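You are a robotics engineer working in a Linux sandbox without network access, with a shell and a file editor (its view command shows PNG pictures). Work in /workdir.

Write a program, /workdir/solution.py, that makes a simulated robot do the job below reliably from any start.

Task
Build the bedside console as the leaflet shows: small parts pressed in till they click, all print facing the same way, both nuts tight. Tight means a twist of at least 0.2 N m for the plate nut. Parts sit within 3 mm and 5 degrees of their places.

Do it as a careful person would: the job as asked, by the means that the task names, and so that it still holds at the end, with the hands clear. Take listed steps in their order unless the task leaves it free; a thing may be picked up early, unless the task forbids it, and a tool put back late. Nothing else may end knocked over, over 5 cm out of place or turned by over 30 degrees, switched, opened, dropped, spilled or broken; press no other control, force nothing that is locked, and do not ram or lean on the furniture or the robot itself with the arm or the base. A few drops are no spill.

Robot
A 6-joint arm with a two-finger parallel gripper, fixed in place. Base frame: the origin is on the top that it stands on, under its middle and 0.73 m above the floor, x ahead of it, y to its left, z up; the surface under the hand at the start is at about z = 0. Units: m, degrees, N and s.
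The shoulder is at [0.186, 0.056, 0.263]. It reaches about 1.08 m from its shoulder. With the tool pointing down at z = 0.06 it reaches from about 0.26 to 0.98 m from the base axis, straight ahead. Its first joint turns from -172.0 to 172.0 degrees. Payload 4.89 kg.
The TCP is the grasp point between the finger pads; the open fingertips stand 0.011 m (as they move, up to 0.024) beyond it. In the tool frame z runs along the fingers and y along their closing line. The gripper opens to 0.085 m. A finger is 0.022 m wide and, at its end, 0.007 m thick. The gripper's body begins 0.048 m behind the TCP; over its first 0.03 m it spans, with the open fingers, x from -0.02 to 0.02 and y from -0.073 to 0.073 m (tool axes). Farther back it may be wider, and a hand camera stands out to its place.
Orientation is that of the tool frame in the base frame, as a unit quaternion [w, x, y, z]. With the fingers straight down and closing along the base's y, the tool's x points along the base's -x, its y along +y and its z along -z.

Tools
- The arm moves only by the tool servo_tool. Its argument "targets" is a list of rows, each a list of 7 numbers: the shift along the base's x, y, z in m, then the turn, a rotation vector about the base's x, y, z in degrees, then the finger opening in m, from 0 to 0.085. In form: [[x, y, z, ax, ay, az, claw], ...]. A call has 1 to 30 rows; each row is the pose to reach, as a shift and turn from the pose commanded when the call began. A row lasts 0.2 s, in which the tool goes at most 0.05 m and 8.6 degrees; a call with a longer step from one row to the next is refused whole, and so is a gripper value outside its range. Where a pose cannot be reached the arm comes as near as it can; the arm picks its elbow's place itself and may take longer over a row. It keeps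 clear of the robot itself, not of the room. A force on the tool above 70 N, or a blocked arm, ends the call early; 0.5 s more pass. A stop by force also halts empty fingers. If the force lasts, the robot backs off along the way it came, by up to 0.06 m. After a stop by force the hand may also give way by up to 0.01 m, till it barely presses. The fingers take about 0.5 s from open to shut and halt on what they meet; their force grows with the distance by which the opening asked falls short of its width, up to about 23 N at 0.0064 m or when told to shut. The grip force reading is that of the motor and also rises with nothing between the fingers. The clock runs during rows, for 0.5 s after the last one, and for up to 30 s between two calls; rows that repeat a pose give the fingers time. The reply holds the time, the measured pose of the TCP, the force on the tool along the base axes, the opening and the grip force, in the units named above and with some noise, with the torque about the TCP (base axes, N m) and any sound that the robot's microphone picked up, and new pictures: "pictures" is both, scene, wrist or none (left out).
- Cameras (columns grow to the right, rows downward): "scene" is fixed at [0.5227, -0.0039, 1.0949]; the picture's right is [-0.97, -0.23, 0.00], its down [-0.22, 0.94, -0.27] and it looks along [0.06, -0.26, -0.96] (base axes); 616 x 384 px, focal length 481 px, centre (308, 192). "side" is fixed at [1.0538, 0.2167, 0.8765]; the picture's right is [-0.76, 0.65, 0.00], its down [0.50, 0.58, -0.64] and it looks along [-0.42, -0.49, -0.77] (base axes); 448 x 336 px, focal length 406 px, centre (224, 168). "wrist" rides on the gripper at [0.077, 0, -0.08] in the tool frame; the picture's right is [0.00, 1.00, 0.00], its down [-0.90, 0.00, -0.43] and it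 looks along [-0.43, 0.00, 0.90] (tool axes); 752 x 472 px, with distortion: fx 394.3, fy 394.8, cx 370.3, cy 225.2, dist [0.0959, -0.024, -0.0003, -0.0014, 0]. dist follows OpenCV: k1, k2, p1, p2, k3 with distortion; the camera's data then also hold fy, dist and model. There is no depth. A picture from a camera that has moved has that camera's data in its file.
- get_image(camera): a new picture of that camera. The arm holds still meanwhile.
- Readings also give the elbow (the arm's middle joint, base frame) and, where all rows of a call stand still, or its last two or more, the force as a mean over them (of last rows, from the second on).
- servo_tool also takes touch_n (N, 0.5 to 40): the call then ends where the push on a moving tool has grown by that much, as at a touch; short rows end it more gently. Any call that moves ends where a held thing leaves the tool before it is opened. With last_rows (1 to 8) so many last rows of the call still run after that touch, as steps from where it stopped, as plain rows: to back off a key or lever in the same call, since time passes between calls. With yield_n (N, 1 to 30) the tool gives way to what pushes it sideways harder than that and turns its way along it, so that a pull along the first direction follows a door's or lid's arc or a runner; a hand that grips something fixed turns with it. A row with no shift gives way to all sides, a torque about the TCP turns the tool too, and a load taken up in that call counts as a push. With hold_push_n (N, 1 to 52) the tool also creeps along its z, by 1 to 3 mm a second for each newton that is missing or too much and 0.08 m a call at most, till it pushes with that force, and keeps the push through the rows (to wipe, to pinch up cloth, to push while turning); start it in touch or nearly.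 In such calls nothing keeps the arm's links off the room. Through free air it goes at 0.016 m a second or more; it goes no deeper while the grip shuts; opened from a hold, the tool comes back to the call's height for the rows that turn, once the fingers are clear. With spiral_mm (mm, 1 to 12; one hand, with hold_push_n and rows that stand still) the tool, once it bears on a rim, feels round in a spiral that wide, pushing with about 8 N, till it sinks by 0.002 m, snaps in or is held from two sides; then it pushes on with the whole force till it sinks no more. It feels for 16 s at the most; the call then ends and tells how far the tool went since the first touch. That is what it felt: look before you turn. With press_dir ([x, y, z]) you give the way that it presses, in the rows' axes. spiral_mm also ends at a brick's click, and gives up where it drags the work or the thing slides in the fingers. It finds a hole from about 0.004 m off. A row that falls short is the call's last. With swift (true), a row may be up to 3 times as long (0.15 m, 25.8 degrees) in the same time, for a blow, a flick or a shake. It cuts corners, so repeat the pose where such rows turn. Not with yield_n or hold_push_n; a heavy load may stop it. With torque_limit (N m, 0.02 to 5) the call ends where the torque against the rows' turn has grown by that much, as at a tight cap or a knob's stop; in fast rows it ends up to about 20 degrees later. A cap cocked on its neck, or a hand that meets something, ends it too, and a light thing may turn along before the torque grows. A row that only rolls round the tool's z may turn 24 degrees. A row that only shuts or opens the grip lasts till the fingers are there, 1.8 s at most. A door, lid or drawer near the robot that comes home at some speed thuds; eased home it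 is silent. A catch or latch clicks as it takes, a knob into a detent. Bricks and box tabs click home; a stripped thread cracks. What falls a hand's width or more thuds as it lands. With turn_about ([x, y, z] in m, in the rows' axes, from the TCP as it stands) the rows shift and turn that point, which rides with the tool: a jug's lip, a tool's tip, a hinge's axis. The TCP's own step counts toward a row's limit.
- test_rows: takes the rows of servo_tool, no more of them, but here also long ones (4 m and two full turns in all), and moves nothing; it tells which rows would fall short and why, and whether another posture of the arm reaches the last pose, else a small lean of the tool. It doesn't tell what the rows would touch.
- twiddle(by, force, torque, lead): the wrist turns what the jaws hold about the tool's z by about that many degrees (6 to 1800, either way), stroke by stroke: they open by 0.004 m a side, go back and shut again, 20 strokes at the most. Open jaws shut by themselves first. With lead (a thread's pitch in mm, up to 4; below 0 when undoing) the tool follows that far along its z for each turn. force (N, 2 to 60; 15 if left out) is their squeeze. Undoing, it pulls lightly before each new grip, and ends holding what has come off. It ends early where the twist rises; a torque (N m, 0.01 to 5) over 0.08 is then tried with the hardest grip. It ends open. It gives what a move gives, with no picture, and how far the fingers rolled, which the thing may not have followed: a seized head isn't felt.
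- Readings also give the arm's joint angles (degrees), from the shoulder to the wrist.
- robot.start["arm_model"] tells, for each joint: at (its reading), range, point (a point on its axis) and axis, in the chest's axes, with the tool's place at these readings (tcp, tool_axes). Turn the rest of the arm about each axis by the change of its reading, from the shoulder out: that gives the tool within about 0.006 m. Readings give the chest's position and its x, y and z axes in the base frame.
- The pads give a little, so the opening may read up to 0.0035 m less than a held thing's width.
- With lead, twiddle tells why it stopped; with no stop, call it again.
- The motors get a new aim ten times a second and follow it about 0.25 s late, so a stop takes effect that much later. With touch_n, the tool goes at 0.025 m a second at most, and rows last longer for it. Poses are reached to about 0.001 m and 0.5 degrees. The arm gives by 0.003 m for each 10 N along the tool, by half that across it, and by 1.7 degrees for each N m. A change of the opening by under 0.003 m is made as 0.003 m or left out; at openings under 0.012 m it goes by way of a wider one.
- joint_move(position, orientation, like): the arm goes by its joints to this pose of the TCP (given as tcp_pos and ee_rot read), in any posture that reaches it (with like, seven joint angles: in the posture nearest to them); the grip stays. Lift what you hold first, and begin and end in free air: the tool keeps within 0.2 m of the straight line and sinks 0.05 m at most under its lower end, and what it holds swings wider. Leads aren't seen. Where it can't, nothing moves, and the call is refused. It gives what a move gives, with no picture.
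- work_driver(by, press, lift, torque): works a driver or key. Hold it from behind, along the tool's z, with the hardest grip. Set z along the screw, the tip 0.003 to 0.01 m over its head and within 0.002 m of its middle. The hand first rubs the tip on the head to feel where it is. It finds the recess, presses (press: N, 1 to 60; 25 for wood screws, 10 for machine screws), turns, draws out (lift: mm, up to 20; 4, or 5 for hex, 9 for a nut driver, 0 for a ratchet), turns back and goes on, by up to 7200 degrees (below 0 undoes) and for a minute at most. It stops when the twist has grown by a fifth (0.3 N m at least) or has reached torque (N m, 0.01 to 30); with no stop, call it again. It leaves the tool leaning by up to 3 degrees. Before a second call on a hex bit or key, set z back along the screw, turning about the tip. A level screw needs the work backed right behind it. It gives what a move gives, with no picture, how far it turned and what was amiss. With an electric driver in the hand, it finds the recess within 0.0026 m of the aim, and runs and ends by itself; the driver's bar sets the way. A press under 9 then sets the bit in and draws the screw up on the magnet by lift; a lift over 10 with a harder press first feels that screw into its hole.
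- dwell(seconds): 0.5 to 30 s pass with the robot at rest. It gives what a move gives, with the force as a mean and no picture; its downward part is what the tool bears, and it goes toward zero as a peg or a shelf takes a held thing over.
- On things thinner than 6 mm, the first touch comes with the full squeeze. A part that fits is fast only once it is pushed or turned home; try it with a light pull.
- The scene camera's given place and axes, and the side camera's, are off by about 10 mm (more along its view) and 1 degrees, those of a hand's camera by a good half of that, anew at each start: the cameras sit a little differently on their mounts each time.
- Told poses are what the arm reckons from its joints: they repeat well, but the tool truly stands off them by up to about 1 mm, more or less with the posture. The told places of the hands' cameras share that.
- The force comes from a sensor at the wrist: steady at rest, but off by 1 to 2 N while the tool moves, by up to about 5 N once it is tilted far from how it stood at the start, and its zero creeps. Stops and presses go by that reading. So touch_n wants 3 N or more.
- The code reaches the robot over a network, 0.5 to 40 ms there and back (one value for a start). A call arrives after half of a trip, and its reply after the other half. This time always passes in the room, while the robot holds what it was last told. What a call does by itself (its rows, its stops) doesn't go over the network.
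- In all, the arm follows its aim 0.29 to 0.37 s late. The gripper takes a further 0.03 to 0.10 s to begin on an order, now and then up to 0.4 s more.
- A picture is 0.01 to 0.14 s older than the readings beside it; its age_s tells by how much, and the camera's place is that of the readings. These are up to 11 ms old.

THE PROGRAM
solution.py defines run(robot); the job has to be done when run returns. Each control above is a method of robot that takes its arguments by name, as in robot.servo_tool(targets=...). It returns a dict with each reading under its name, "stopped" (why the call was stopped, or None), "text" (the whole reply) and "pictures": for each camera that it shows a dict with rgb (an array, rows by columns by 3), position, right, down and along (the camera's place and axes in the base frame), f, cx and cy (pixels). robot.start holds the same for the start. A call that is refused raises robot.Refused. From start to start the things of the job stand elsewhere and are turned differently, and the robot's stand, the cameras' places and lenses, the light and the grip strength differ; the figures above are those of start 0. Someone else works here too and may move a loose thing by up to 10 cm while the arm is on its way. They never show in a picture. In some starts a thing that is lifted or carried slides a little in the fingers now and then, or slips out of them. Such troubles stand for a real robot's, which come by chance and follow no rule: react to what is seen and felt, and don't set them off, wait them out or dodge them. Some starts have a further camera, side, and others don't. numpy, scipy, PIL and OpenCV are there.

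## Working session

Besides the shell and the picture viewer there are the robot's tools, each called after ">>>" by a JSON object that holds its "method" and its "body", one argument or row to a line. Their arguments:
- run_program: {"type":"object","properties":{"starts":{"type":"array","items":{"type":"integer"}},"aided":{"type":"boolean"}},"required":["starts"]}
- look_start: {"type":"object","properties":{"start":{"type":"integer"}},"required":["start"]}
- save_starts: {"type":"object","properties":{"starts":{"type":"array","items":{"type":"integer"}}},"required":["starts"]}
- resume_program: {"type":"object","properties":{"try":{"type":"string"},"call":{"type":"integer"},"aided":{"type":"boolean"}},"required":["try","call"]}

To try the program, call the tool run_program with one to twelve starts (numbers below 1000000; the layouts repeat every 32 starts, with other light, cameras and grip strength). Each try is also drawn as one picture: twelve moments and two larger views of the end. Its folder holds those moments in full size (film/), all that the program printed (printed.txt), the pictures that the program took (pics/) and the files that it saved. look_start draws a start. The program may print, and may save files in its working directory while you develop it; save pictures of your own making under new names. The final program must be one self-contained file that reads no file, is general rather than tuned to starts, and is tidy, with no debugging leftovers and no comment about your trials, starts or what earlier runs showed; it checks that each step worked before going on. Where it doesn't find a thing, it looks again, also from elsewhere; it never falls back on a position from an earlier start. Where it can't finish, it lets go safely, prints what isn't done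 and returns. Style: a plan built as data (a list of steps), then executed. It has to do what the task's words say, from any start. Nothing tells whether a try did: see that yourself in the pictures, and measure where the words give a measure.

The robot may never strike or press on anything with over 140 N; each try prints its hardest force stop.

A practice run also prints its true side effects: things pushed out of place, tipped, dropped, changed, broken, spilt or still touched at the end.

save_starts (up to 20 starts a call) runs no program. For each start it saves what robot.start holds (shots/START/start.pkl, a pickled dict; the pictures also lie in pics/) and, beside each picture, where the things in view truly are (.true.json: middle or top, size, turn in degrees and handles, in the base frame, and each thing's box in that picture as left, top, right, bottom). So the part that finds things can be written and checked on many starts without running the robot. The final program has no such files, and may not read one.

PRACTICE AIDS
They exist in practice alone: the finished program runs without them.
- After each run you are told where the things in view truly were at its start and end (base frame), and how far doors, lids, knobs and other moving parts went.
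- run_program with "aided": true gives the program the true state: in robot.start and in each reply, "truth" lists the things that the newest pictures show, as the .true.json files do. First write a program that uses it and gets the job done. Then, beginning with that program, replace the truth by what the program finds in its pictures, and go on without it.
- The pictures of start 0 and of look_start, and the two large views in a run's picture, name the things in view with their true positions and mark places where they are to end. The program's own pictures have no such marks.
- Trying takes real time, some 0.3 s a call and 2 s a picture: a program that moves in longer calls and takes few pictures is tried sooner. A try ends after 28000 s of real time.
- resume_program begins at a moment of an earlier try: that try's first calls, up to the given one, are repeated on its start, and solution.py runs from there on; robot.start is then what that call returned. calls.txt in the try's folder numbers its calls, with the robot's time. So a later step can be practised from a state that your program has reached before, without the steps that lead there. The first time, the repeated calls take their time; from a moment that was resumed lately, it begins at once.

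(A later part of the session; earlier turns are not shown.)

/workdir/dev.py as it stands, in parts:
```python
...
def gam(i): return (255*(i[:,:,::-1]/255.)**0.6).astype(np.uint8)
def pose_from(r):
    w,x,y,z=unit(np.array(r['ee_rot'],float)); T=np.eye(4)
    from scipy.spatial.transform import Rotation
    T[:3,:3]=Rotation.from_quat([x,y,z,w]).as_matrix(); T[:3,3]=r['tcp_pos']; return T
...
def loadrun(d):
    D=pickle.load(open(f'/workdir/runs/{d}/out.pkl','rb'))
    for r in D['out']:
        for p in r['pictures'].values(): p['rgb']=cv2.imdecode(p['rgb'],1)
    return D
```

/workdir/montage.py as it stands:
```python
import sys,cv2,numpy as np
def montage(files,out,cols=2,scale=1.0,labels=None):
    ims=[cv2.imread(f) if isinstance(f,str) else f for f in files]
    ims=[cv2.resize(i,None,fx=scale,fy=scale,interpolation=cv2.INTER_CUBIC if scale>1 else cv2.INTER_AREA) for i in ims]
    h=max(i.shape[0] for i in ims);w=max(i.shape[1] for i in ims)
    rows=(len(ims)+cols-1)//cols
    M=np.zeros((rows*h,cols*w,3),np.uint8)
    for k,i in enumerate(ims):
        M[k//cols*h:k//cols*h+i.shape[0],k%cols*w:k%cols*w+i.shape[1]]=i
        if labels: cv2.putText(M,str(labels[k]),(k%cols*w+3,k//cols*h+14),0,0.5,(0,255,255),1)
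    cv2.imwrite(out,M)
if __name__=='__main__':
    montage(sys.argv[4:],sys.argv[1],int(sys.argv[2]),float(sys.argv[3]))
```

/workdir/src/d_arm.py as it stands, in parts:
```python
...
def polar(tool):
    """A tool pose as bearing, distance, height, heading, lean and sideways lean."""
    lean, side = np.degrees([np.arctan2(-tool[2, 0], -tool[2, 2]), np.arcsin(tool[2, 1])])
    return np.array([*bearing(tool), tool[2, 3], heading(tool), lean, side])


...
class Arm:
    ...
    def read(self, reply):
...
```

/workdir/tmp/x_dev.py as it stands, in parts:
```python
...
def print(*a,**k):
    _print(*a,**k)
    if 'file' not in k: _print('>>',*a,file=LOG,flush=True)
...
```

>>> {"method": "run_program", "body": {
  "starts": [16,19,21,30,26,31],
  "aided": true
}}

```text
start 16: the program ran to its end; ended at 1091 s after 567 calls; force stops 0; side effects: none; picture: runs/024_start16/film.png
truly, at the start (base frame, m): teak surround middle [0.914, -0.209, 0.013], turned -83.0 degrees; face plate middle [0.375, -0.263, 0.012], turned -106.0 degrees; block battery middle [0.969, -0.417, 0.009], turned 180.0 degrees; relay middle [0.843, -0.397, 0.012], turned 20.0 degrees; relay middle [0.782, -0.166, 0.012], turned -128.0 degrees; fuse middle [0.957, -0.492, 0.012], turned -177.0 degrees; clock module middle [0.728, -0.414, 0.018], turned -111.0 degrees; charging module middle [0.628, -0.414, 0.018], turned 57.0 degrees; dimmer module middle [0.554, -0.161, 0.022], turned -16.0 degrees; white switch middle [0.62, -0.148, 0.019], turned -125.0 degrees; blue switch middle [1.071, -0.292, 0.019], turned 8.0 degrees; red switch middle [0.772, -0.103, 0.019], turned 60.0 degrees; green switch middle [0.42, -0.059, 0.019], turned 174.0 degrees; dimmer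 cap middle [0.557, -0.052, 0.009], turned 73.0 degrees; plate nut middle [0.224, -0.3, 0.01], turned 86.0 degrees; plate nut middle [0.285, -0.465, 0.01], turned -17.0 degrees
truly, at the end (base frame, m): teak surround middle [0.65, -0.279, 0.029], turned 0.0 degrees; face plate middle [0.649, -0.279, 0.054], turned 180.0 degrees; block battery middle [0.637, -0.314, 0.025], turned -180.0 degrees; relay middle [0.593, -0.314, 0.028], turned 0.0 degrees; relay middle [0.564, -0.314, 0.028], turned -179.0 degrees; fuse middle [0.549, -0.246, 0.027], turned -180.0 degrees; clock module middle [0.732, -0.315, 0.034], turned 180.0 degrees; charging module middle [0.681, -0.314, 0.034], turned 180.0 degrees; dimmer module middle [0.596, -0.246, 0.038], turned -90.0 degrees; white switch middle [0.75, -0.247, 0.035], turned 180.0 degrees; blue switch middle [0.715, -0.247, 0.035], turned 180.0 degrees; red switch middle [0.678, -0.246, 0.035], turned -180.0 degrees; green switch middle [0.643, -0.246, 0.035], turned -180.0 degrees; dimmer cap middle [0.596, -0.246, 0.059], turned 60.0 degrees; plate nut middle [0.522, -0.279, 0.055], turned 129.0 degrees; plate nut middle [0.776, -0.28, 0.055], turned 24.0 degrees
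blue switch: things are not where they were
DONE
calls 567 1090.5 1051

start 19: the program ran to its end; ended at 474 s after 346 calls; force stops 0; side effects: none; picture: runs/024_start19/film.png
truly, at the start (base frame, m): teak surround middle [0.855, -0.24, 0.013], turned -94.0 degrees; face plate middle [0.354, -0.165, 0.012], turned -88.0 degrees; block battery middle [1.01, -0.434, 0.009], turned 49.0 degrees; relay middle [0.524, -0.368, 0.012], turned -174.0 degrees; relay middle [0.219, -0.371, 0.012], turned -25.0 degrees; fuse middle [0.899, -0.056, 0.012], turned 124.0 degrees; clock module middle [0.725, -0.347, 0.018], turned -139.0 degrees; charging module middle [0.462, -0.347, 0.018], turned -170.0 degrees; dimmer module middle [0.485, -0.092, 0.022], turned 110.0 degrees; white switch middle [0.671, -0.1, 0.019], turned 75.0 degrees; blue switch middle [0.533, -0.022, 0.019], turned 165.0 degrees; red switch middle [0.605, -0.089, 0.019], turned -126.0 degrees; green switch middle [0.641, -0.026, 0.019], turned -102.0 degrees; dimmer cap middle [0.804, -0.023, 0.009], turned -15.0 degrees; plate nut middle [0.24, -0.219, 0.01], turned 19.0 degrees; plate nut middle [0.29, -0.369, 0.01], turned 104.0 degrees
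truly, at the end (base frame, m): teak surround middle [0.855, -0.24, 0.013], turned -94.0 degrees; face plate middle [0.354, -0.165, 0.012], turned -88.0 degrees; block battery middle [1.017, -0.427, 0.013], turned 52.0 degrees; relay middle [0.524, -0.368, 0.012], turned -174.0 degrees; relay middle [0.219, -0.371, 0.012], turned -25.0 degrees; fuse middle [0.5, -0.197, 0.027], turned -180.0 degrees; clock module middle [0.725, -0.347, 0.018], turned -139.0 degrees; charging module middle [0.462, -0.347, 0.018], turned -170.0 degrees; dimmer module middle [0.485, -0.092, 0.022], turned 110.0 degrees; white switch middle [0.671, -0.1, 0.019], turned 75.0 degrees; blue switch middle [0.533, -0.022, 0.019], turned 165.0 degrees; red switch middle [0.605, -0.089, 0.019], turned -126.0 degrees; green switch middle [0.641, -0.026, 0.019], turned -102.0 degrees; dimmer cap middle [0.804, -0.023, 0.009], turned -15.0 degrees; plate nut middle [0.24, -0.219, 0.01], turned 19.0 degrees; plate nut middle [0.29, -0.369, 0.01], turned 104.0 degrees
block battery: stopped in row 5: the held thing left the tool; the commanded pose is now the measured one
block battery: no grip reaches it
block battery: no grip reaches it
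block battery: no grip reaches it
block battery: no grip reaches it
block battery: no grip reaches it
block battery: no grip reaches it
block battery: no grip reaches it
block battery: no grip reaches it
block battery: no grip reaches it
block battery: no grip reaches it
block battery: no grip reaches it
nted: w.carry_out(step,part)
                         ~~~~~~~~~~~^^^^^^^^^^^
  File "solution.py", line 2082, in g
    r=f(*a,**k)
  File "solution.py", line 1983, in carry_out
    raise Failure(f"the {part.kind.name} could not be mounted")
<run_path>.Failure: the block battery could not be mounted

calls 346 474.4 583

start 21: the program ran to its end; ended at 709 s after 523 calls; force stops 0; side effects: none; picture: runs/024_start21/film.png
truly, at the start (base frame, m): teak surround middle [0.857, -0.349, 0.013], turned -95.0 degrees; face plate middle [0.296, -0.36, 0.012], turned -94.0 degrees; block battery middle [0.961, -0.537, 0.009], turned 10.0 degrees; relay middle [0.541, -0.472, 0.012], turned 15.0 degrees; relay middle [0.662, -0.441, 0.012], turned -3.0 degrees; fuse middle [0.993, -0.331, 0.012], turned 166.0 degrees; clock module middle [0.623, -0.181, 0.018], turned 100.0 degrees; charging module middle [0.409, -0.374, 0.018], turned -15.0 degrees; dimmer module middle [0.627, -0.095, 0.022], turned 82.0 degrees; white switch middle [0.726, -0.222, 0.019], turned -105.0 degrees; blue switch middle [1.023, -0.253, 0.019], turned 64.0 degrees; red switch middle [0.834, -0.12, 0.019], turned 152.0 degrees; green switch middle [0.568, -0.169, 0.019], turned 83.0 degrees; dimmer cap middle [0.521, -0.117, 0.009], turned -117.0 degrees; plate nut middle [0.441, -0.199, 0.01], turned 97.0 degrees; plate nut middle [0.152, -0.455, 0.01],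 turned 128.0 degrees
truly, at the end (base frame, m): teak surround middle [0.857, -0.349, 0.013], turned -95.0 degrees; face plate middle [0.296, -0.36, 0.012], turned -94.0 degrees; block battery middle [0.996, -0.548, 0.009], turned -2.0 degrees; relay middle [0.541, -0.472, 0.012], turned 15.0 degrees; relay middle [0.662, -0.441, 0.012], turned -3.0 degrees; fuse middle [0.5, -0.297, 0.027], turned -180.0 degrees; clock module middle [0.623, -0.181, 0.018], turned 100.0 degrees; charging module middle [0.409, -0.374, 0.018], turned -15.0 degrees; dimmer module middle [0.627, -0.095, 0.022], turned 82.0 degrees; white switch middle [0.726, -0.222, 0.019], turned -105.0 degrees; blue switch middle [1.023, -0.253, 0.019], turned 64.0 degrees; red switch middle [0.834, -0.12, 0.019], turned 152.0 degrees; green switch middle [0.568, -0.169, 0.019], turned 83.0 degrees; dimmer cap middle [0.521, -0.117, 0.009], turned -117.0 degrees; plate nut middle [0.441, -0.199, 0.01], turned 97.0 degrees; plate nut middle [0.152, -0.455, 0.01], turned 128.0 degrees
fuse: stopped in row 4: the held thing left the tool; the commanded pose is now the measured one
block battery: the fingers did not close on it as they should
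block battery: the fingers did not close on it as they should
block battery: no grip reaches it
block battery: no grip reaches it
block battery: no grip reaches it
block battery: no grip reaches it
block battery: no grip reaches it
block battery: no grip reaches it
block battery: no grip reaches it
block battery: no grip reaches it
block battery: no grip reaches it
block battery: no grip reaches it
nted: w.carry_out(step,part)
                         ~~~~~~~~~~~^^^^^^^^^^^
  File "solution.py", line 2082, in g
    r=f(*a,**k)
  File "solution.py", line 1983, in carry_out
    raise Failure(f"the {part.kind.name} could not be mounted")
<run_path>.Failure: the block battery could not be mounted

calls 523 709.2 763

start 30: the program ran to its end; ended at 1096 s after 610 calls; force stops 0; side effects: none; picture: runs/024_start30/film.png
truly, at the start (base frame, m): teak surround middle [0.894, -0.144, 0.013], turned -87.0 degrees; face plate middle [0.338, -0.235, 0.012], turned -90.0 degrees; block battery middle [1.008, -0.277, 0.009], turned -63.0 degrees; relay middle [0.263, -0.471, 0.012], turned -23.0 degrees; relay middle [0.344, -0.47, 0.012], turned 127.0 degrees; fuse middle [0.995, -0.453, 0.012], turned -62.0 degrees; clock module middle [0.908, -0.35, 0.018], turned 173.0 degrees; charging module middle [0.46, -0.395, 0.018], turned 144.0 degrees; dimmer module middle [0.471, -0.08, 0.022], turned -49.0 degrees; white switch middle [0.559, -0.115, 0.019], turned 63.0 degrees; blue switch middle [0.557, -0.365, 0.019], turned -76.0 degrees; red switch middle [0.481, -0.335, 0.019], turned -131.0 degrees; green switch middle [0.773, -0.353, 0.019], turned 172.0 degrees; dimmer cap middle [0.638, -0.124, 0.009], turned 101.0 degrees; plate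 nut middle [0.524, -0.02, 0.01], turned -38.0 degrees; plate nut middle [0.22, -0.321, 0.01], turned -125.0 degrees
truly, at the end (base frame, m): teak surround middle [0.599, -0.231, 0.029], turned -180.0 degrees; face plate middle [0.598, -0.23, 0.054], turned 180.0 degrees; block battery middle [0.587, -0.265, 0.025], turned -180.0 degrees; relay middle [0.514, -0.265, 0.028], turned 1.0 degrees; relay middle [0.543, -0.265, 0.028], turned -179.0 degrees; fuse middle [0.499, -0.197, 0.027], turned -180.0 degrees; clock module middle [0.682, -0.265, 0.034], turned 180.0 degrees; charging module middle [0.631, -0.265, 0.034], turned -179.0 degrees; dimmer module middle [0.545, -0.197, 0.038], turned -90.0 degrees; white switch middle [0.7, -0.197, 0.035], turned -179.0 degrees; blue switch middle [0.664, -0.197, 0.035], turned -180.0 degrees; red switch middle [0.628, -0.197, 0.035], turned 180.0 degrees; green switch middle [0.592, -0.197, 0.035], turned -179.0 degrees; dimmer cap middle [0.545, -0.197, 0.059], turned 101.0 degrees; plate nut middle [0.472, -0.23, 0.055], turned -172.0 degrees; plate nut middle [0.726, -0.23, 0.055], turned -162.0 degrees
clock module: the fingers did not close on it as they should
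DONE
calls 610 1096.5 1023

start 26: the program ran to its end; ended at 1360 s after 932 calls; force stops 0; side effects: none; picture: runs/024_start26/film.png
truly, at the start (base frame, m): teak surround middle [0.652, 0.549, 0.013], turned -26.0 degrees; face plate middle [0.288, -0.044, 0.012], turned -50.0 degrees; block battery middle [0.817, 0.244, 0.009], turned -47.0 degrees; relay middle [0.525, 0.048, 0.012], turned 126.0 degrees; relay middle [0.563, 0.016, 0.012], turned -173.0 degrees; fuse middle [0.523, 0.35, 0.012], turned 59.0 degrees; clock module middle [0.64, 0.117, 0.018], turned -128.0 degrees; charging module middle [0.759, 0.331, 0.018], turned -5.0 degrees; dimmer module middle [0.294, 0.119, 0.022], turned -119.0 degrees; white switch middle [0.622, 0.353, 0.019], turned 54.0 degrees; blue switch middle [0.436, 0.329, 0.019], turned -80.0 degrees; red switch middle [0.505, 0.397, 0.019], turned -16.0 degrees; green switch middle [0.375, 0.355, 0.019], turned -77.0 degrees; dimmer cap middle [0.395, 0.275, 0.009], turned -151.0 degrees; plate nut middle [0.139, 0.269, 0.01], turned 44.0 degrees; plate nut middle [0.244, -0.253, 0.01], turned 25.0 degrees
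truly, at the end (base frame, m): teak surround middle [0.48, 0.154, 0.029], turned -135.0 degrees; face plate middle [0.48, 0.155, 0.054], turned -135.0 degrees; block battery middle [0.496, 0.121, 0.025], turned -135.0 degrees; relay middle [0.445, 0.069, 0.028], turned 46.0 degrees; relay middle [0.465, 0.09, 0.028], turned -134.0 degrees; fuse middle [0.386, 0.107, 0.027], turned 45.0 degrees; clock module middle [0.564, 0.188, 0.034], turned -136.0 degrees; charging module middle [0.528, 0.152, 0.034], turned -134.0 degrees; dimmer module middle [0.419, 0.139, 0.038], turned -135.0 degrees; white switch middle [0.528, 0.249, 0.035], turned -135.0 degrees; blue switch middle [0.503, 0.223, 0.035], turned -135.0 degrees; red switch middle [0.477, 0.198, 0.035], turned -134.0 degrees; green switch middle [0.452, 0.173, 0.035], turned -134.0 degrees; dimmer cap middle [0.419, 0.139, 0.059], turned 173.0 degrees; plate nut middle [0.139, 0.269, 0.01], turned 44.0 degrees; plate nut middle [0.57, 0.244, 0.055], turned -58.0 degrees
block battery: the fingers did not close on it as they should
plate nut: no grip reaches it
plate nut: no grip reaches it
plate nut: no grip reaches it
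plate nut: no grip reaches it
plate nut: no grip reaches it
plate nut: no grip reaches it
plate nut: no grip reaches it
plate nut: no grip reaches it
plate nut: no grip reaches it
plate nut: no grip reaches it
plate nut: no grip reaches it
plate nut: no grip reaches it
.mounted: w.carry_out(step,part)
                         ~~~~~~~~~~~^^^^^^^^^^^
  File "solution.py", line 2082, in g
    r=f(*a,**k)
  File "solution.py", line 1983, in carry_out
    raise Failure(f"the {part.kind.name} could not be mounted")
<run_path>.Failure: the plate nut could not be mounted

calls 932 1354.1 1280

start 31: the program ran to its end; ended at 1134 s after 610 calls; force stops 0; side effects: none; picture: runs/024_start31/film.png
truly, at the start (base frame, m): teak surround middle [0.775, -0.294, 0.013], turned -91.0 degrees; face plate middle [0.228, -0.19, 0.012], turned -95.0 degrees; block battery middle [0.741, -0.008, 0.009], turned -136.0 degrees; relay middle [0.306, -0.431, 0.012], turned -49.0 degrees; relay middle [0.359, -0.383, 0.012], turned 5.0 degrees; fuse middle [0.885, -0.268, 0.012], turned 28.0 degrees; clock module middle [0.63, -0.427, 0.018], turned 120.0 degrees; charging module middle [0.487, -0.432, 0.018], turned -160.0 degrees; dimmer module middle [0.522, -0.163, 0.022], turned 141.0 degrees; white switch middle [0.483, -0.005, 0.019], turned 16.0 degrees; blue switch middle [0.616, -0.135, 0.019], turned 111.0 degrees; red switch middle [0.418, -0.388, 0.019], turned -121.0 degrees; green switch middle [0.42, -0.156, 0.019], turned 87.0 degrees; dimmer cap middle [0.388, -0.087, 0.009], turned -33.0 degrees; plate nut middle [0.058, -0.396, 0.01], turned -107.0 degrees; plate nut middle [0.108, -0.43, 0.01], turned -7.0 degrees
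truly, at the end (base frame, m): teak surround middle [0.5, -0.28, 0.029], turned 180.0 degrees; face plate middle [0.501, -0.279, 0.054], turned 180.0 degrees; block battery middle [0.489, -0.315, 0.025], turned -180.0 degrees; relay middle [0.445, -0.315, 0.028], turned 0.0 degrees; relay middle [0.416, -0.314, 0.028], turned 0.0 degrees; fuse middle [0.401, -0.246, 0.027], turned 0.0 degrees; clock module middle [0.584, -0.315, 0.034], turned -180.0 degrees; charging module middle [0.533, -0.315, 0.034], turned -180.0 degrees; dimmer module middle [0.447, -0.247, 0.038], turned 90.0 degrees; white switch middle [0.602, -0.247, 0.035], turned 180.0 degrees; blue switch middle [0.566, -0.247, 0.035], turned -180.0 degrees; red switch middle [0.53, -0.247, 0.035], turned 180.0 degrees; green switch middle [0.494, -0.247, 0.035], turned 180.0 degrees; dimmer cap middle [0.447, -0.247, 0.059], turned -35.0 degrees; plate nut middle [0.628, -0.28, 0.055], turned -74.0 degrees; plate nut middle [0.374, -0.279, 0.055], turned -156.0 degrees
charging module: the fingers did not close on it as they should
DONE
calls 610 1134.4 1115
```

```bash
cd /workdir; python3 tmp/brief.py 024
```

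```text
--- 024_start16  | explored 96.4 24 lost [] /fuse 74 rev #79 0.57 [] ([-0.5, 0.8, -1.3], -0.5, 'tilt', 0, 0) g36 | seek #111 fuse True [(0.59, 26, 3), (0.57, 25, 1), (0.39, 10, 67)] ([-1.1, 0.8, -1.3], -0.9, 'tilt', 0, 0) at [89.9, 120.1, 0.0] /block126 g24 /relay161 rev #166 0.46 [('clock m', 0.84)] ([-1.4, 0.7, -0.8], -1.3, 'tilt', 0, 0) /relay179 /clock196 /charg215 /white232 /blue 252
    >> blue switch: things are not where they were g48 /red s293 /green315 /dimme331 /teak 348 L0.76 /face 375 L0.72 /dimme403 /plate422 lv0.2 T0.39 L0.61 /plate492 lv0.2 T0.33 L0.6
    >> DONE
    >> calls 567 1090.5 1051
--- 024_start19  | explored 99.6 27 lost [] /fuse 82 /block103 g36
    >> block battery: stopped in row 5: the held thing left the tool | seek #136 block battery True [(0.73, 55, 90), (0.73, 55, 90), (0.73, 54, 90)] ([0.9, 1.8, -0.8], -1.0, 'tilt', 90, 90) at [-410.5, 192.6, 12.9] | moved aside False
    >> block battery: no grip reaches it | seek #157 block battery True [(0.72, 50, 88), (0.72, 49, 88), (0.72, 49, 88)] ([1.0, 1.6, -0.8], 177.0, 'tilt', 90, 90) at [-410.8, 192.6, 12.9] g42 g42 | moved aside False
    >> block battery: no grip reaches it | seek #178 block battery True [(0.71, 48, 89), (0.71, 48, 89), (0.7, 47, 88)] ([1.3, 1.3, -0.8], -3.3, 'tilt', 90, 90) at [-411.1, 192.8, 12.9] g42 g42 | moved aside False
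    >> block battery: no grip reaches it | seek #199 block battery True [(0.71, 49, 89), (0.71, 48, 89), (0.71, 48, 89)] ([1.1, 1.6, -0.8], -3.0, 'tilt', 90, 90) at [-410.9, 192.5, 12.9] g42 g42 | moved aside False
    >> block battery: no grip reaches it | seek #220 block battery True [(0.71, 49, 88), (0.71, 49, 88), (0.71, 49, 88)] ([1.2, 1.5, -0.8], -3.2, 'tilt', 90, 90) at [-411.0, 192.6, 12.9] g42 g42 | moved aside False
    >> block battery: no grip reaches it | seek #241 block battery True [(0.72, 50, 89), (0.71, 49, 89), (0.71, 49, 89)] ([1.0, 1.5, -0.8], 176.9, 'tilt', 90, 90) at [-410.8, 192.6, 12.9] g42 g42 | moved aside False
    >> block battery: no grip reaches it | seek #262 block battery True [(0.71, 49, 89), (0.71, 48, 89), (0.71, 48, 89)] ([1.2, 1.3, -0.8], 177.4, 'tilt', 90, 90) at [-411.0, 192.9, 12.9] g42 g42 | moved aside False
    >> block battery: no grip reaches it | seek #283 block battery True [(0.72, 50, 88), (0.71, 49, 88), (0.71, 49, 88)] ([0.9, 1.5, -0.8], 176.9, 'tilt', 90, 90) at [-410.7, 192.7, 12.9] g42 g42 | moved aside False
    >> block battery: no grip reaches it | seek #304 block battery True [(0.69, 46, 89), (0.68, 46, 89), (0.68, 45, 89)] ([1.2, 1.4, -0.8], 177.3, 'tilt', 90, 90) at [-411.0, 192.8, 12.9] g42 g42 | moved aside False
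    >> block battery: no grip reaches it | seek #325 block battery True [(0.7, 47, 88), (0.69, 47, 88), (0.69, 47, 88)] ([1.1, 1.6, -0.8], 176.9, 'tilt', 90, 90) at [-411.0, 192.5, 12.9] g42 g42 | moved aside False
    >> block battery: no grip reaches it | seek #346 block battery True [(0.7, 47, 88), (0.7, 47, 88), (0.7, 47, 88)] ([1.2, 1.4, -0.8], 176.9, 'tilt', 90, 90) at [-411.1, 192.7, 12.9] g42 g42 | moved aside False
    >> block battery: no grip reaches it
    >> nted: w.carry_out(step,part) | ~~~~~~~~~~~^^^^^^^^^^^ | File "solution.py", line 2082, in g | r=f(*a,**k) | File "solution.py", line 1983, in carry_out | raise Failure(f"the {part.kind.name} could not be mounted") | <run_path>.Failure: the block battery could not be mounted | 
    >> calls 346 474.4 583
--- 024_start21  | explored 102.3 26 lost [] /fuse 81 g24
    >> fuse: stopped in row 4: the held thing left the tool | seek #113 fuse True [(0.55, 21, 1), (0.54, 21, 1), (0.44, 14, 89)] ([0.2, 0.6, -0.2], 0.8, 'tilt', 0, 0) at [-393.5, -0.9, 0.0] g24 rev #117 0.55 [('blue sw', 0.71)] ([0.5, 0.4, -0.2], -0.1, 'tilt', 0, 0) g24 rev #130 0.56 [('white s', 0.62)] ([0.0, 0.7, -0.2], -3.3, 'tilt', 0, 0) /block143
    >> block battery: the fingers did not close on it as they should | seek #158 block battery False [] ([-0.7, 1.2, 0.3], -0.0, 'tilt', 0, 0) at False | seek #158 block battery False [] ([-0.7, 1.2, 0.3], -0.0, 'tilt', 0, 0) at False
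    >> block battery: the fingers did not close on it as they should | seek #249 block battery False [] ([-0.7, 1.6, 0.3], 0.3, 'tilt', 0, 0) at False | seek #249 block battery False [] ([-0.7, 1.6, 0.3], 0.3, 'tilt', 0, 0) at False | moved aside False
    >> block battery: no grip reaches it | seek #355 block battery True [(0.8, 61, 0), (0.8, 61, 0), (0.8, 61, 0)] ([0.0, 1.2, 0.3], -0.1, 'tilt', 0, 0) at [-397.1, 216.5, 0.0] | moved aside False
    >> block battery: no grip reaches it | seek #376 block battery True [(0.8, 61, 0), (0.79, 60, 0), (0.71, 50, 180)] ([-0.1, 1.4, 0.3], -0.1, 'tilt', 0, 0) at [-396.9, 216.3, 0.0] | moved aside False
    >> block battery: no grip reaches it | seek #397 block battery True [(0.8, 61, 0), (0.79, 59, 0), (0.7, 50, 180)] ([-0.1, 1.3, 0.3], -0.1, 'tilt', 0, 0) at [-396.9, 216.4, 0.0] | moved aside False
    >> block battery: no grip reaches it | seek #418 block battery True [(0.8, 61, 0), (0.8, 61, 0), (0.71, 51, 180)] ([0.1, 1.4, 0.3], 0.0, 'tilt', 0, 0) at [-397.1, 216.3, 0.0] | moved aside False
    >> block battery: no grip reaches it | seek #439 block battery True [(0.81, 62, 0), (0.81, 62, 0), (0.72, 52, 180)] ([0.4, 1.2, 0.3], -0.0, 'tilt', 0, 0) at [-397.4, 216.5, 0.0] | moved aside False
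    >> block battery: no grip reaches it | seek #460 block battery True [(0.8, 61, 0), (0.8, 61, 0), (0.7, 50, 180)] ([0.3, 1.3, 0.3], -0.1, 'tilt', 0, 0) at [-397.3, 216.4, 0.0] | moved aside False
    >> block battery: no grip reaches it | seek #481 block battery True [(0.81, 61, 0), (0.81, 61, 0), (0.71, 51, 180)] ([-0.2, 1.4, 0.3], -0.1, 'tilt', 0, 0) at [-396.8, 216.2, 0.0] | moved aside False
    >> block battery: no grip reaches it | seek #502 block battery True [(0.8, 61, 0), (0.8, 61, 0), (0.7, 50, 180)] ([0.3, 1.4, 0.3], -0.1, 'tilt', 0, 0) at [-397.3, 216.3, 0.0] | moved aside False
    >> block battery: no grip reaches it | seek #523 block battery True [(0.81, 61, 0), (0.8, 61, 0), (0.71, 51, 180)] ([-0.3, 1.6, 0.3], -0.1, 'tilt', 0, 0) at [-396.7, 216.1, 0.0] | moved aside False
    >> block battery: no grip reaches it
    >> nted: w.carry_out(step,part) | ~~~~~~~~~~~^^^^^^^^^^^ | File "solution.py", line 2082, in g | r=f(*a,**k) | File "solution.py", line 1983, in carry_out | raise Failure(f"the {part.kind.name} could not be mounted") | <run_path>.Failure: the block battery could not be mounted | 
    >> calls 523 709.2 763
--- 024_start26  | #30 [] t 41.5 z 0.2637 F [0.7, -0.5, 0.3] Tz -0.02 w 0.0851 out of reach, approached as far as the arm can: row 1 (row 1: the arm would meet the robot | #31 [] t 42.4 z 0.2637 F [0.8, -0.5, 0.3] Tz -0.02 w 0.0851 out of reach, approached as far as the arm can: row 1 (row 1: the arm would meet the robot | #32 [] t 43.2 z 0.2637 F [0.5, -0.3, 0.2] Tz -0.01 w 0.0851 out of reach, approached as far as the arm can: row 1 (row 1: the arm would meet the robot | #33 [] t 44.1 z 0.2637 F [0.6, -0.4, 0.3] Tz -0.02 w 0.0851 out of reach, approached as far as the arm can: row 1 (row 1: the arm would meet the robot | explored 192.4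 40 lost [] /fuse 141 /block158
    >> block battery: the fingers did not close on it as they should | seek #189 block battery True [(0.87, 75, 0), (0.87, 75, 0), (0.81, 69, 180)] ([-0.6, -0.7, -0.8], -0.0, 'tilt', 0, 0) at [-274.3, 85.9, 0.0] /relay211 /relay229 /clock244 /charg260 /white276 /blue 295 /red s311 /green333 /dimme351 g12 /teak 380 L0.81 /face 410 g15 | slid True | slid False g15 L0.82 /dimme463 /plate484 lv0.6 T0.31 L0.7 /plate561 | moved aside False
    >> plate nut: no grip reaches it | seek #602 plate nut True [(0.77, 44, 0), (0.77, 43, 0), (0.62, 28, 179)] ([-0.4, -1.0, -0.8], 0.4, 'tilt', 0, 0) at [160.5, -322.0, 0.0] | moved aside False
    >> plate nut: no grip reaches it | seek #632 plate nut True [(0.77, 44, 0), (0.77, 44, 0), (0.61, 28, 179)] ([-0.4, -1.0, -0.8], 0.1, 'tilt', 0, 0) at [160.5, -322.0, 0.0] | moved aside False
    >> plate nut: no grip reaches it | seek #663 plate nut True [(0.76, 42, 0), (0.76, 42, 0), (0.6, 27, 180)] ([-0.2, -1.0, -0.8], 0.0, 'tilt', 0, 0) at [160.4, -321.9, 0.0] | moved aside False
    >> plate nut: no grip reaches it | seek #695 plate nut True [(0.77, 43, 0), (0.59, 28, 0), (0.58, 26, 179)] ([-0.3, -1.0, -0.8], 0.1, 'tilt', 0, 0) at [160.4, -322.0, 0.0] | moved aside False
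    >> plate nut: no grip reaches it | seek #725 plate nut True [(0.77, 44, 0), (0.77, 43, 0), (0.58, 26, 180)] ([-0.5, -0.9, -0.8], 0.1, 'tilt', 0, 0) at [160.5, -322.2, 0.0] | moved aside False
    >> plate nut: no grip reaches it | seek #759 plate nut True [(0.77, 43, 0), (0.75, 42, 0), (0.57, 25, 179)] ([-0.0, -0.8, -0.8], -0.3, 'tilt', 0, 0) at [160.1, -321.9, 0.0] | moved aside False
    >> plate nut: no grip reaches it | seek #795 plate nut True [(0.76, 42, 0), (0.75, 42, 0), (0.53, 23, 84)] ([-0.4, -1.0, -0.8], 0.2, 'tilt', 0, 0) at [160.5, -322.0, 0.0] | moved aside False
    >> plate nut: no grip reaches it | seek #824 plate nut True [(0.76, 43, 0), (0.74, 40, 0), (0.56, 24, 180)] ([-0.4, -1.0, -0.8], 0.4, 'tilt', 0, 0) at [160.5, -322.0, 0.0] | moved aside False
    >> plate nut: no grip reaches it | seek #860 plate nut True [(0.76, 42, 0), (0.75, 42, 0), (0.57, 25, 180)] ([-0.5, -1.1, -0.8], -0.5, 'tilt', 0, 0) at [160.6, -322.0, 0.0] | moved aside False
    >> plate nut: no grip reaches it | seek #893 plate nut True [(0.77, 43, 0), (0.75, 42, 0), (0.62, 29, 179)] ([-0.4, -1.0, -0.8], -0.0, 'tilt', 0, 0) at [160.5, -322.0, 0.0] | moved aside False
    >> plate nut: no grip reaches it | seek #922 plate nut True [(0.76, 43, 0), (0.59, 26, 179), (0.55, 25, 78)] ([-0.6, -1.1, -0.8], 0.1, 'tilt', 0, 0) at [160.7, -322.0, 0.0] | moved aside False
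    >> plate nut: no grip reaches it
    >> .mounted: w.carry_out(step,part) | ~~~~~~~~~~~^^^^^^^^^^^ | File "solution.py", line 2082, in g | r=f(*a,**k) | File "solution.py", line 1983, in carry_out | raise Failure(f"the {part.kind.name} could not be mounted") | <run_path>.Failure: the plate nut could not be mounted | 
    >> calls 932 1354.1 1280
--- 024_start30  | explored 89.2 24 lost [] /fuse 73 g36 | seek #109 fuse True [(0.64, 30, 2), (0.63, 29, 2), (0.48, 17, 88)] ([-1.1, -0.2, -0.7], 0.8, 'tilt', 0, 0) at [-177.9, 31.5, 0.0] /block124 g24 /relay158 g12 /relay190 /clock212
    >> clock module: the fingers did not close on it as they should | seek #242 clock module True [(0.85, 112, 0), (0.85, 112, 0), (0.62, 52, 180)] ([-1.5, 0.2, -0.2], 0.3, 'tilt', 0, 0) at [-311.1, 194.5, 0.0] g12 /charg275 /white295 /blue 317 /red s339 /green362 /dimme378 /teak 395 L0.85 /face 422 L0.82 /dimme445 /plate466 lv0.2 T0.4 L0.48 /plate538 lv0.2 T0.42 L0.72
    >> DONE
    >> calls 610 1096.5 1023
--- 024_start31  | explored 89.1 24 lost [] /fuse 75 /block97 rev #101 0.57 [] ([1.1, -1.1, -0.5], 0.7, 'tilt', 0, 0) /relay118 /relay138 rev #143 0.57 [('red swi', 0.88)] ([1.4, -1.1, -0.5], -0.2, 'tilt', 0, 0) /clock159 /charg176
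    >> charging module: the fingers did not close on it as they should | seek #208 charging module True [(0.84, 72, 0), (0.84, 72, 0), (0.62, 38, 180)] ([1.2, -0.5, -0.5], 0.3, 'tilt', 0, 0) at [-67.9, 147.9, 0.0] /white230 /blue 252 /red s276 /green295 /dimme315 /teak 332 L0.72 /face 355 g15 | slid True | slid True | #394 [6] t 668.6 z 0.0377 F [0.7, -0.5, 0.2] Tz 0.01 w 0.0237 out of reach, approached as far as the arm can: row 9 (row 9: the arm would meet the rob L0.74 /dimme418 /plate438 g24 lv0.5 T0.44 L0.61 /plate524 g12 lv0.3 T0.36 L0.63
    >> DONE
    >> calls 610 1134.4 1115
```

```bash
cd /workdir; sed -n '/== block/,$p' runs/024_start21/log.txt | cut -c1-210 | head -14; echo; sed -n '/== block/,$p' runs/024_start19/log.txt | cut -c1-250 | head -16; echo; sed -n '/== plate nut 561/,$p' runs/024_start26/log.txt | cut -c1-250 | head -14; grep -c short runs/024*/log.txt; cat > tmp/t36.py <<'E'
exec(open('/workdir/dev.py').read())
D=loadrun('024_start21'); ims=[]
for r in D['out']:
    if r['tag']=='block battery look':
        T=[(t['centre'],t['yaw']) for t in r['truth'] if t['name']=='block battery']; p=pose_from(r); print(r['n'],T,np.round(polar(p),2))
        ims.append(cv2.resize(gam(r['pictures']['wrist']['rgb']),None,fx=0.6,fy=0.6))
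montage(ims[:2],'tmp/m1.png',2)
E
python3 tmp/t36.py
```

```text
== block battery 143 224.5
  review #148 0.7 [] ([-0.7, 1.2, 0.3], -0.0, 'tilt', 0, 0)
>> block battery: the fingers did not close on it as they should
  search #157 ['block battery']
  seek #158 block battery False [] ([-0.7, 1.2, 0.3], -0.0, 'tilt', 0, 0) at False
  seek #158 block battery False [] ([-0.7, 1.2, 0.3], -0.0, 'tilt', 0, 0) at False
   #193 short: row 7, 8, 9 (row 7: the arm would meet the robot's body; short by 0.012 m and 8.0 degrees; no clear posture re
  review #242 0.69 [] ([-0.7, 1.6, 0.3], 0.3, 'tilt', 0, 0)
>> block battery: the fingers did not close on it as they should
  search #248 ['block battery']
  seek #249 block battery False [] ([-0.7, 1.6, 0.3], 0.3, 'tilt', 0, 0) at False
  seek #249 block battery False [] ([-0.7, 1.6, 0.3], 0.3, 'tilt', 0, 0) at False
  moved aside False
>> block battery: no grip reaches it

== block battery 103 168.6
  review #107 0.82 [] ([0.3, 2.4, -0.7], -0.1, 'tilt', 0, 0)
  grasp #111 True slant 36 w 0.046 0.0461 grip N 28.0
   #113 [] t 184.5 z 0.0998 F [-3.1, -2.0, -0.3] Tz 0.24 w 0.0 stopped in row 5: the held thing left the tool
>> block battery: stopped in row 5: the held thing left the tool; the commanded pose is now the measured one
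  search #116 ['block battery']
  seek #136 block battery True [(0.73, 55, 90), (0.73, 55, 90), (0.73, 54, 90)] ([0.9, 1.8, -0.8], -1.0, 'tilt', 90, 90) at [-410.5, 192.6, 12.9]
  moved aside False
>> block battery: no grip reaches it
  search #138 ['block battery']
  seek #157 block battery True [(0.72, 50, 88), (0.72, 49, 88), (0.72, 49, 88)] ([1.0, 1.6, -0.8], 177.0, 'tilt', 90, 90) at [-410.8, 192.6, 12.9]
  grasp #157 False slant 42 w 0.046 0.0853 grip N 0.1
  grasp #157 False slant 42 w 0.046 0.0853 grip N 0.1
  moved aside False
>> block battery: no grip reaches it
  search #159 ['block battery']

== plate nut 561 996.0
   #562 short: row 16 (row 16: the arm would meet the robot's body; short by 0.013 m and 1.0 degrees; no clear posture reache
  grasp #562 False slant 0 w 0.027 0.0851 grip N 0.1
   #563 short: row 17 (row 17: the arm would meet the robot's body; short by 0.023 m and 0.0 degrees; no clear posture reache
  grasp #563 False slant 0 w 0.027 0.0851 grip N 0.1
   #564 short: row 15 (row 15: the arm would meet the robot's body; short by 0.024 m and 0.0 degrees; no clear posture reache
  grasp #564 False slant 0 w 0.027 0.0851 grip N 0.1
   #565 short: row 15 (row 15: the arm would meet the robot's body; short by 0.023 m and 0.0 degrees; no clear posture reache
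  grasp #565 False slant 0 w 0.027 0.0851 grip N 0.1
   #566 short: row 15 (row 15: the arm would meet the robot's body; short by 0.023 m and 0.0 degrees; no clear posture reache
  grasp #566 False slant 0 w 0.027 0.0851 grip N 0.1
   #567 short: row 15 (row 15: the arm would meet the robot's body; short by 0.021 m and 0.0 degrees; no clear posture reache
  grasp #567 False slant 0 w 0.027 0.0851 grip N 0.1
   #568 short: row 14 (row 14: the arm would meet the robot's body; short by 0.012 m and 1.0 degrees; no clear posture reache
runs/024_start16/log.txt:1
runs/024_start19/log.txt:0
runs/024_start21/log.txt:3
runs/024_start26/log.txt:177
runs/024_start30/log.txt:0
runs/024_start31/log.txt:8
148 [([0.961, -0.537, 0.009], 10.0)] [-31.63   0.98   0.1  162.8  -36.13  -0.29]
242 [([0.973, -0.534, 0.009], 24.0)] [-28.62   0.98   0.08 128.54 -47.79   0.01]
```

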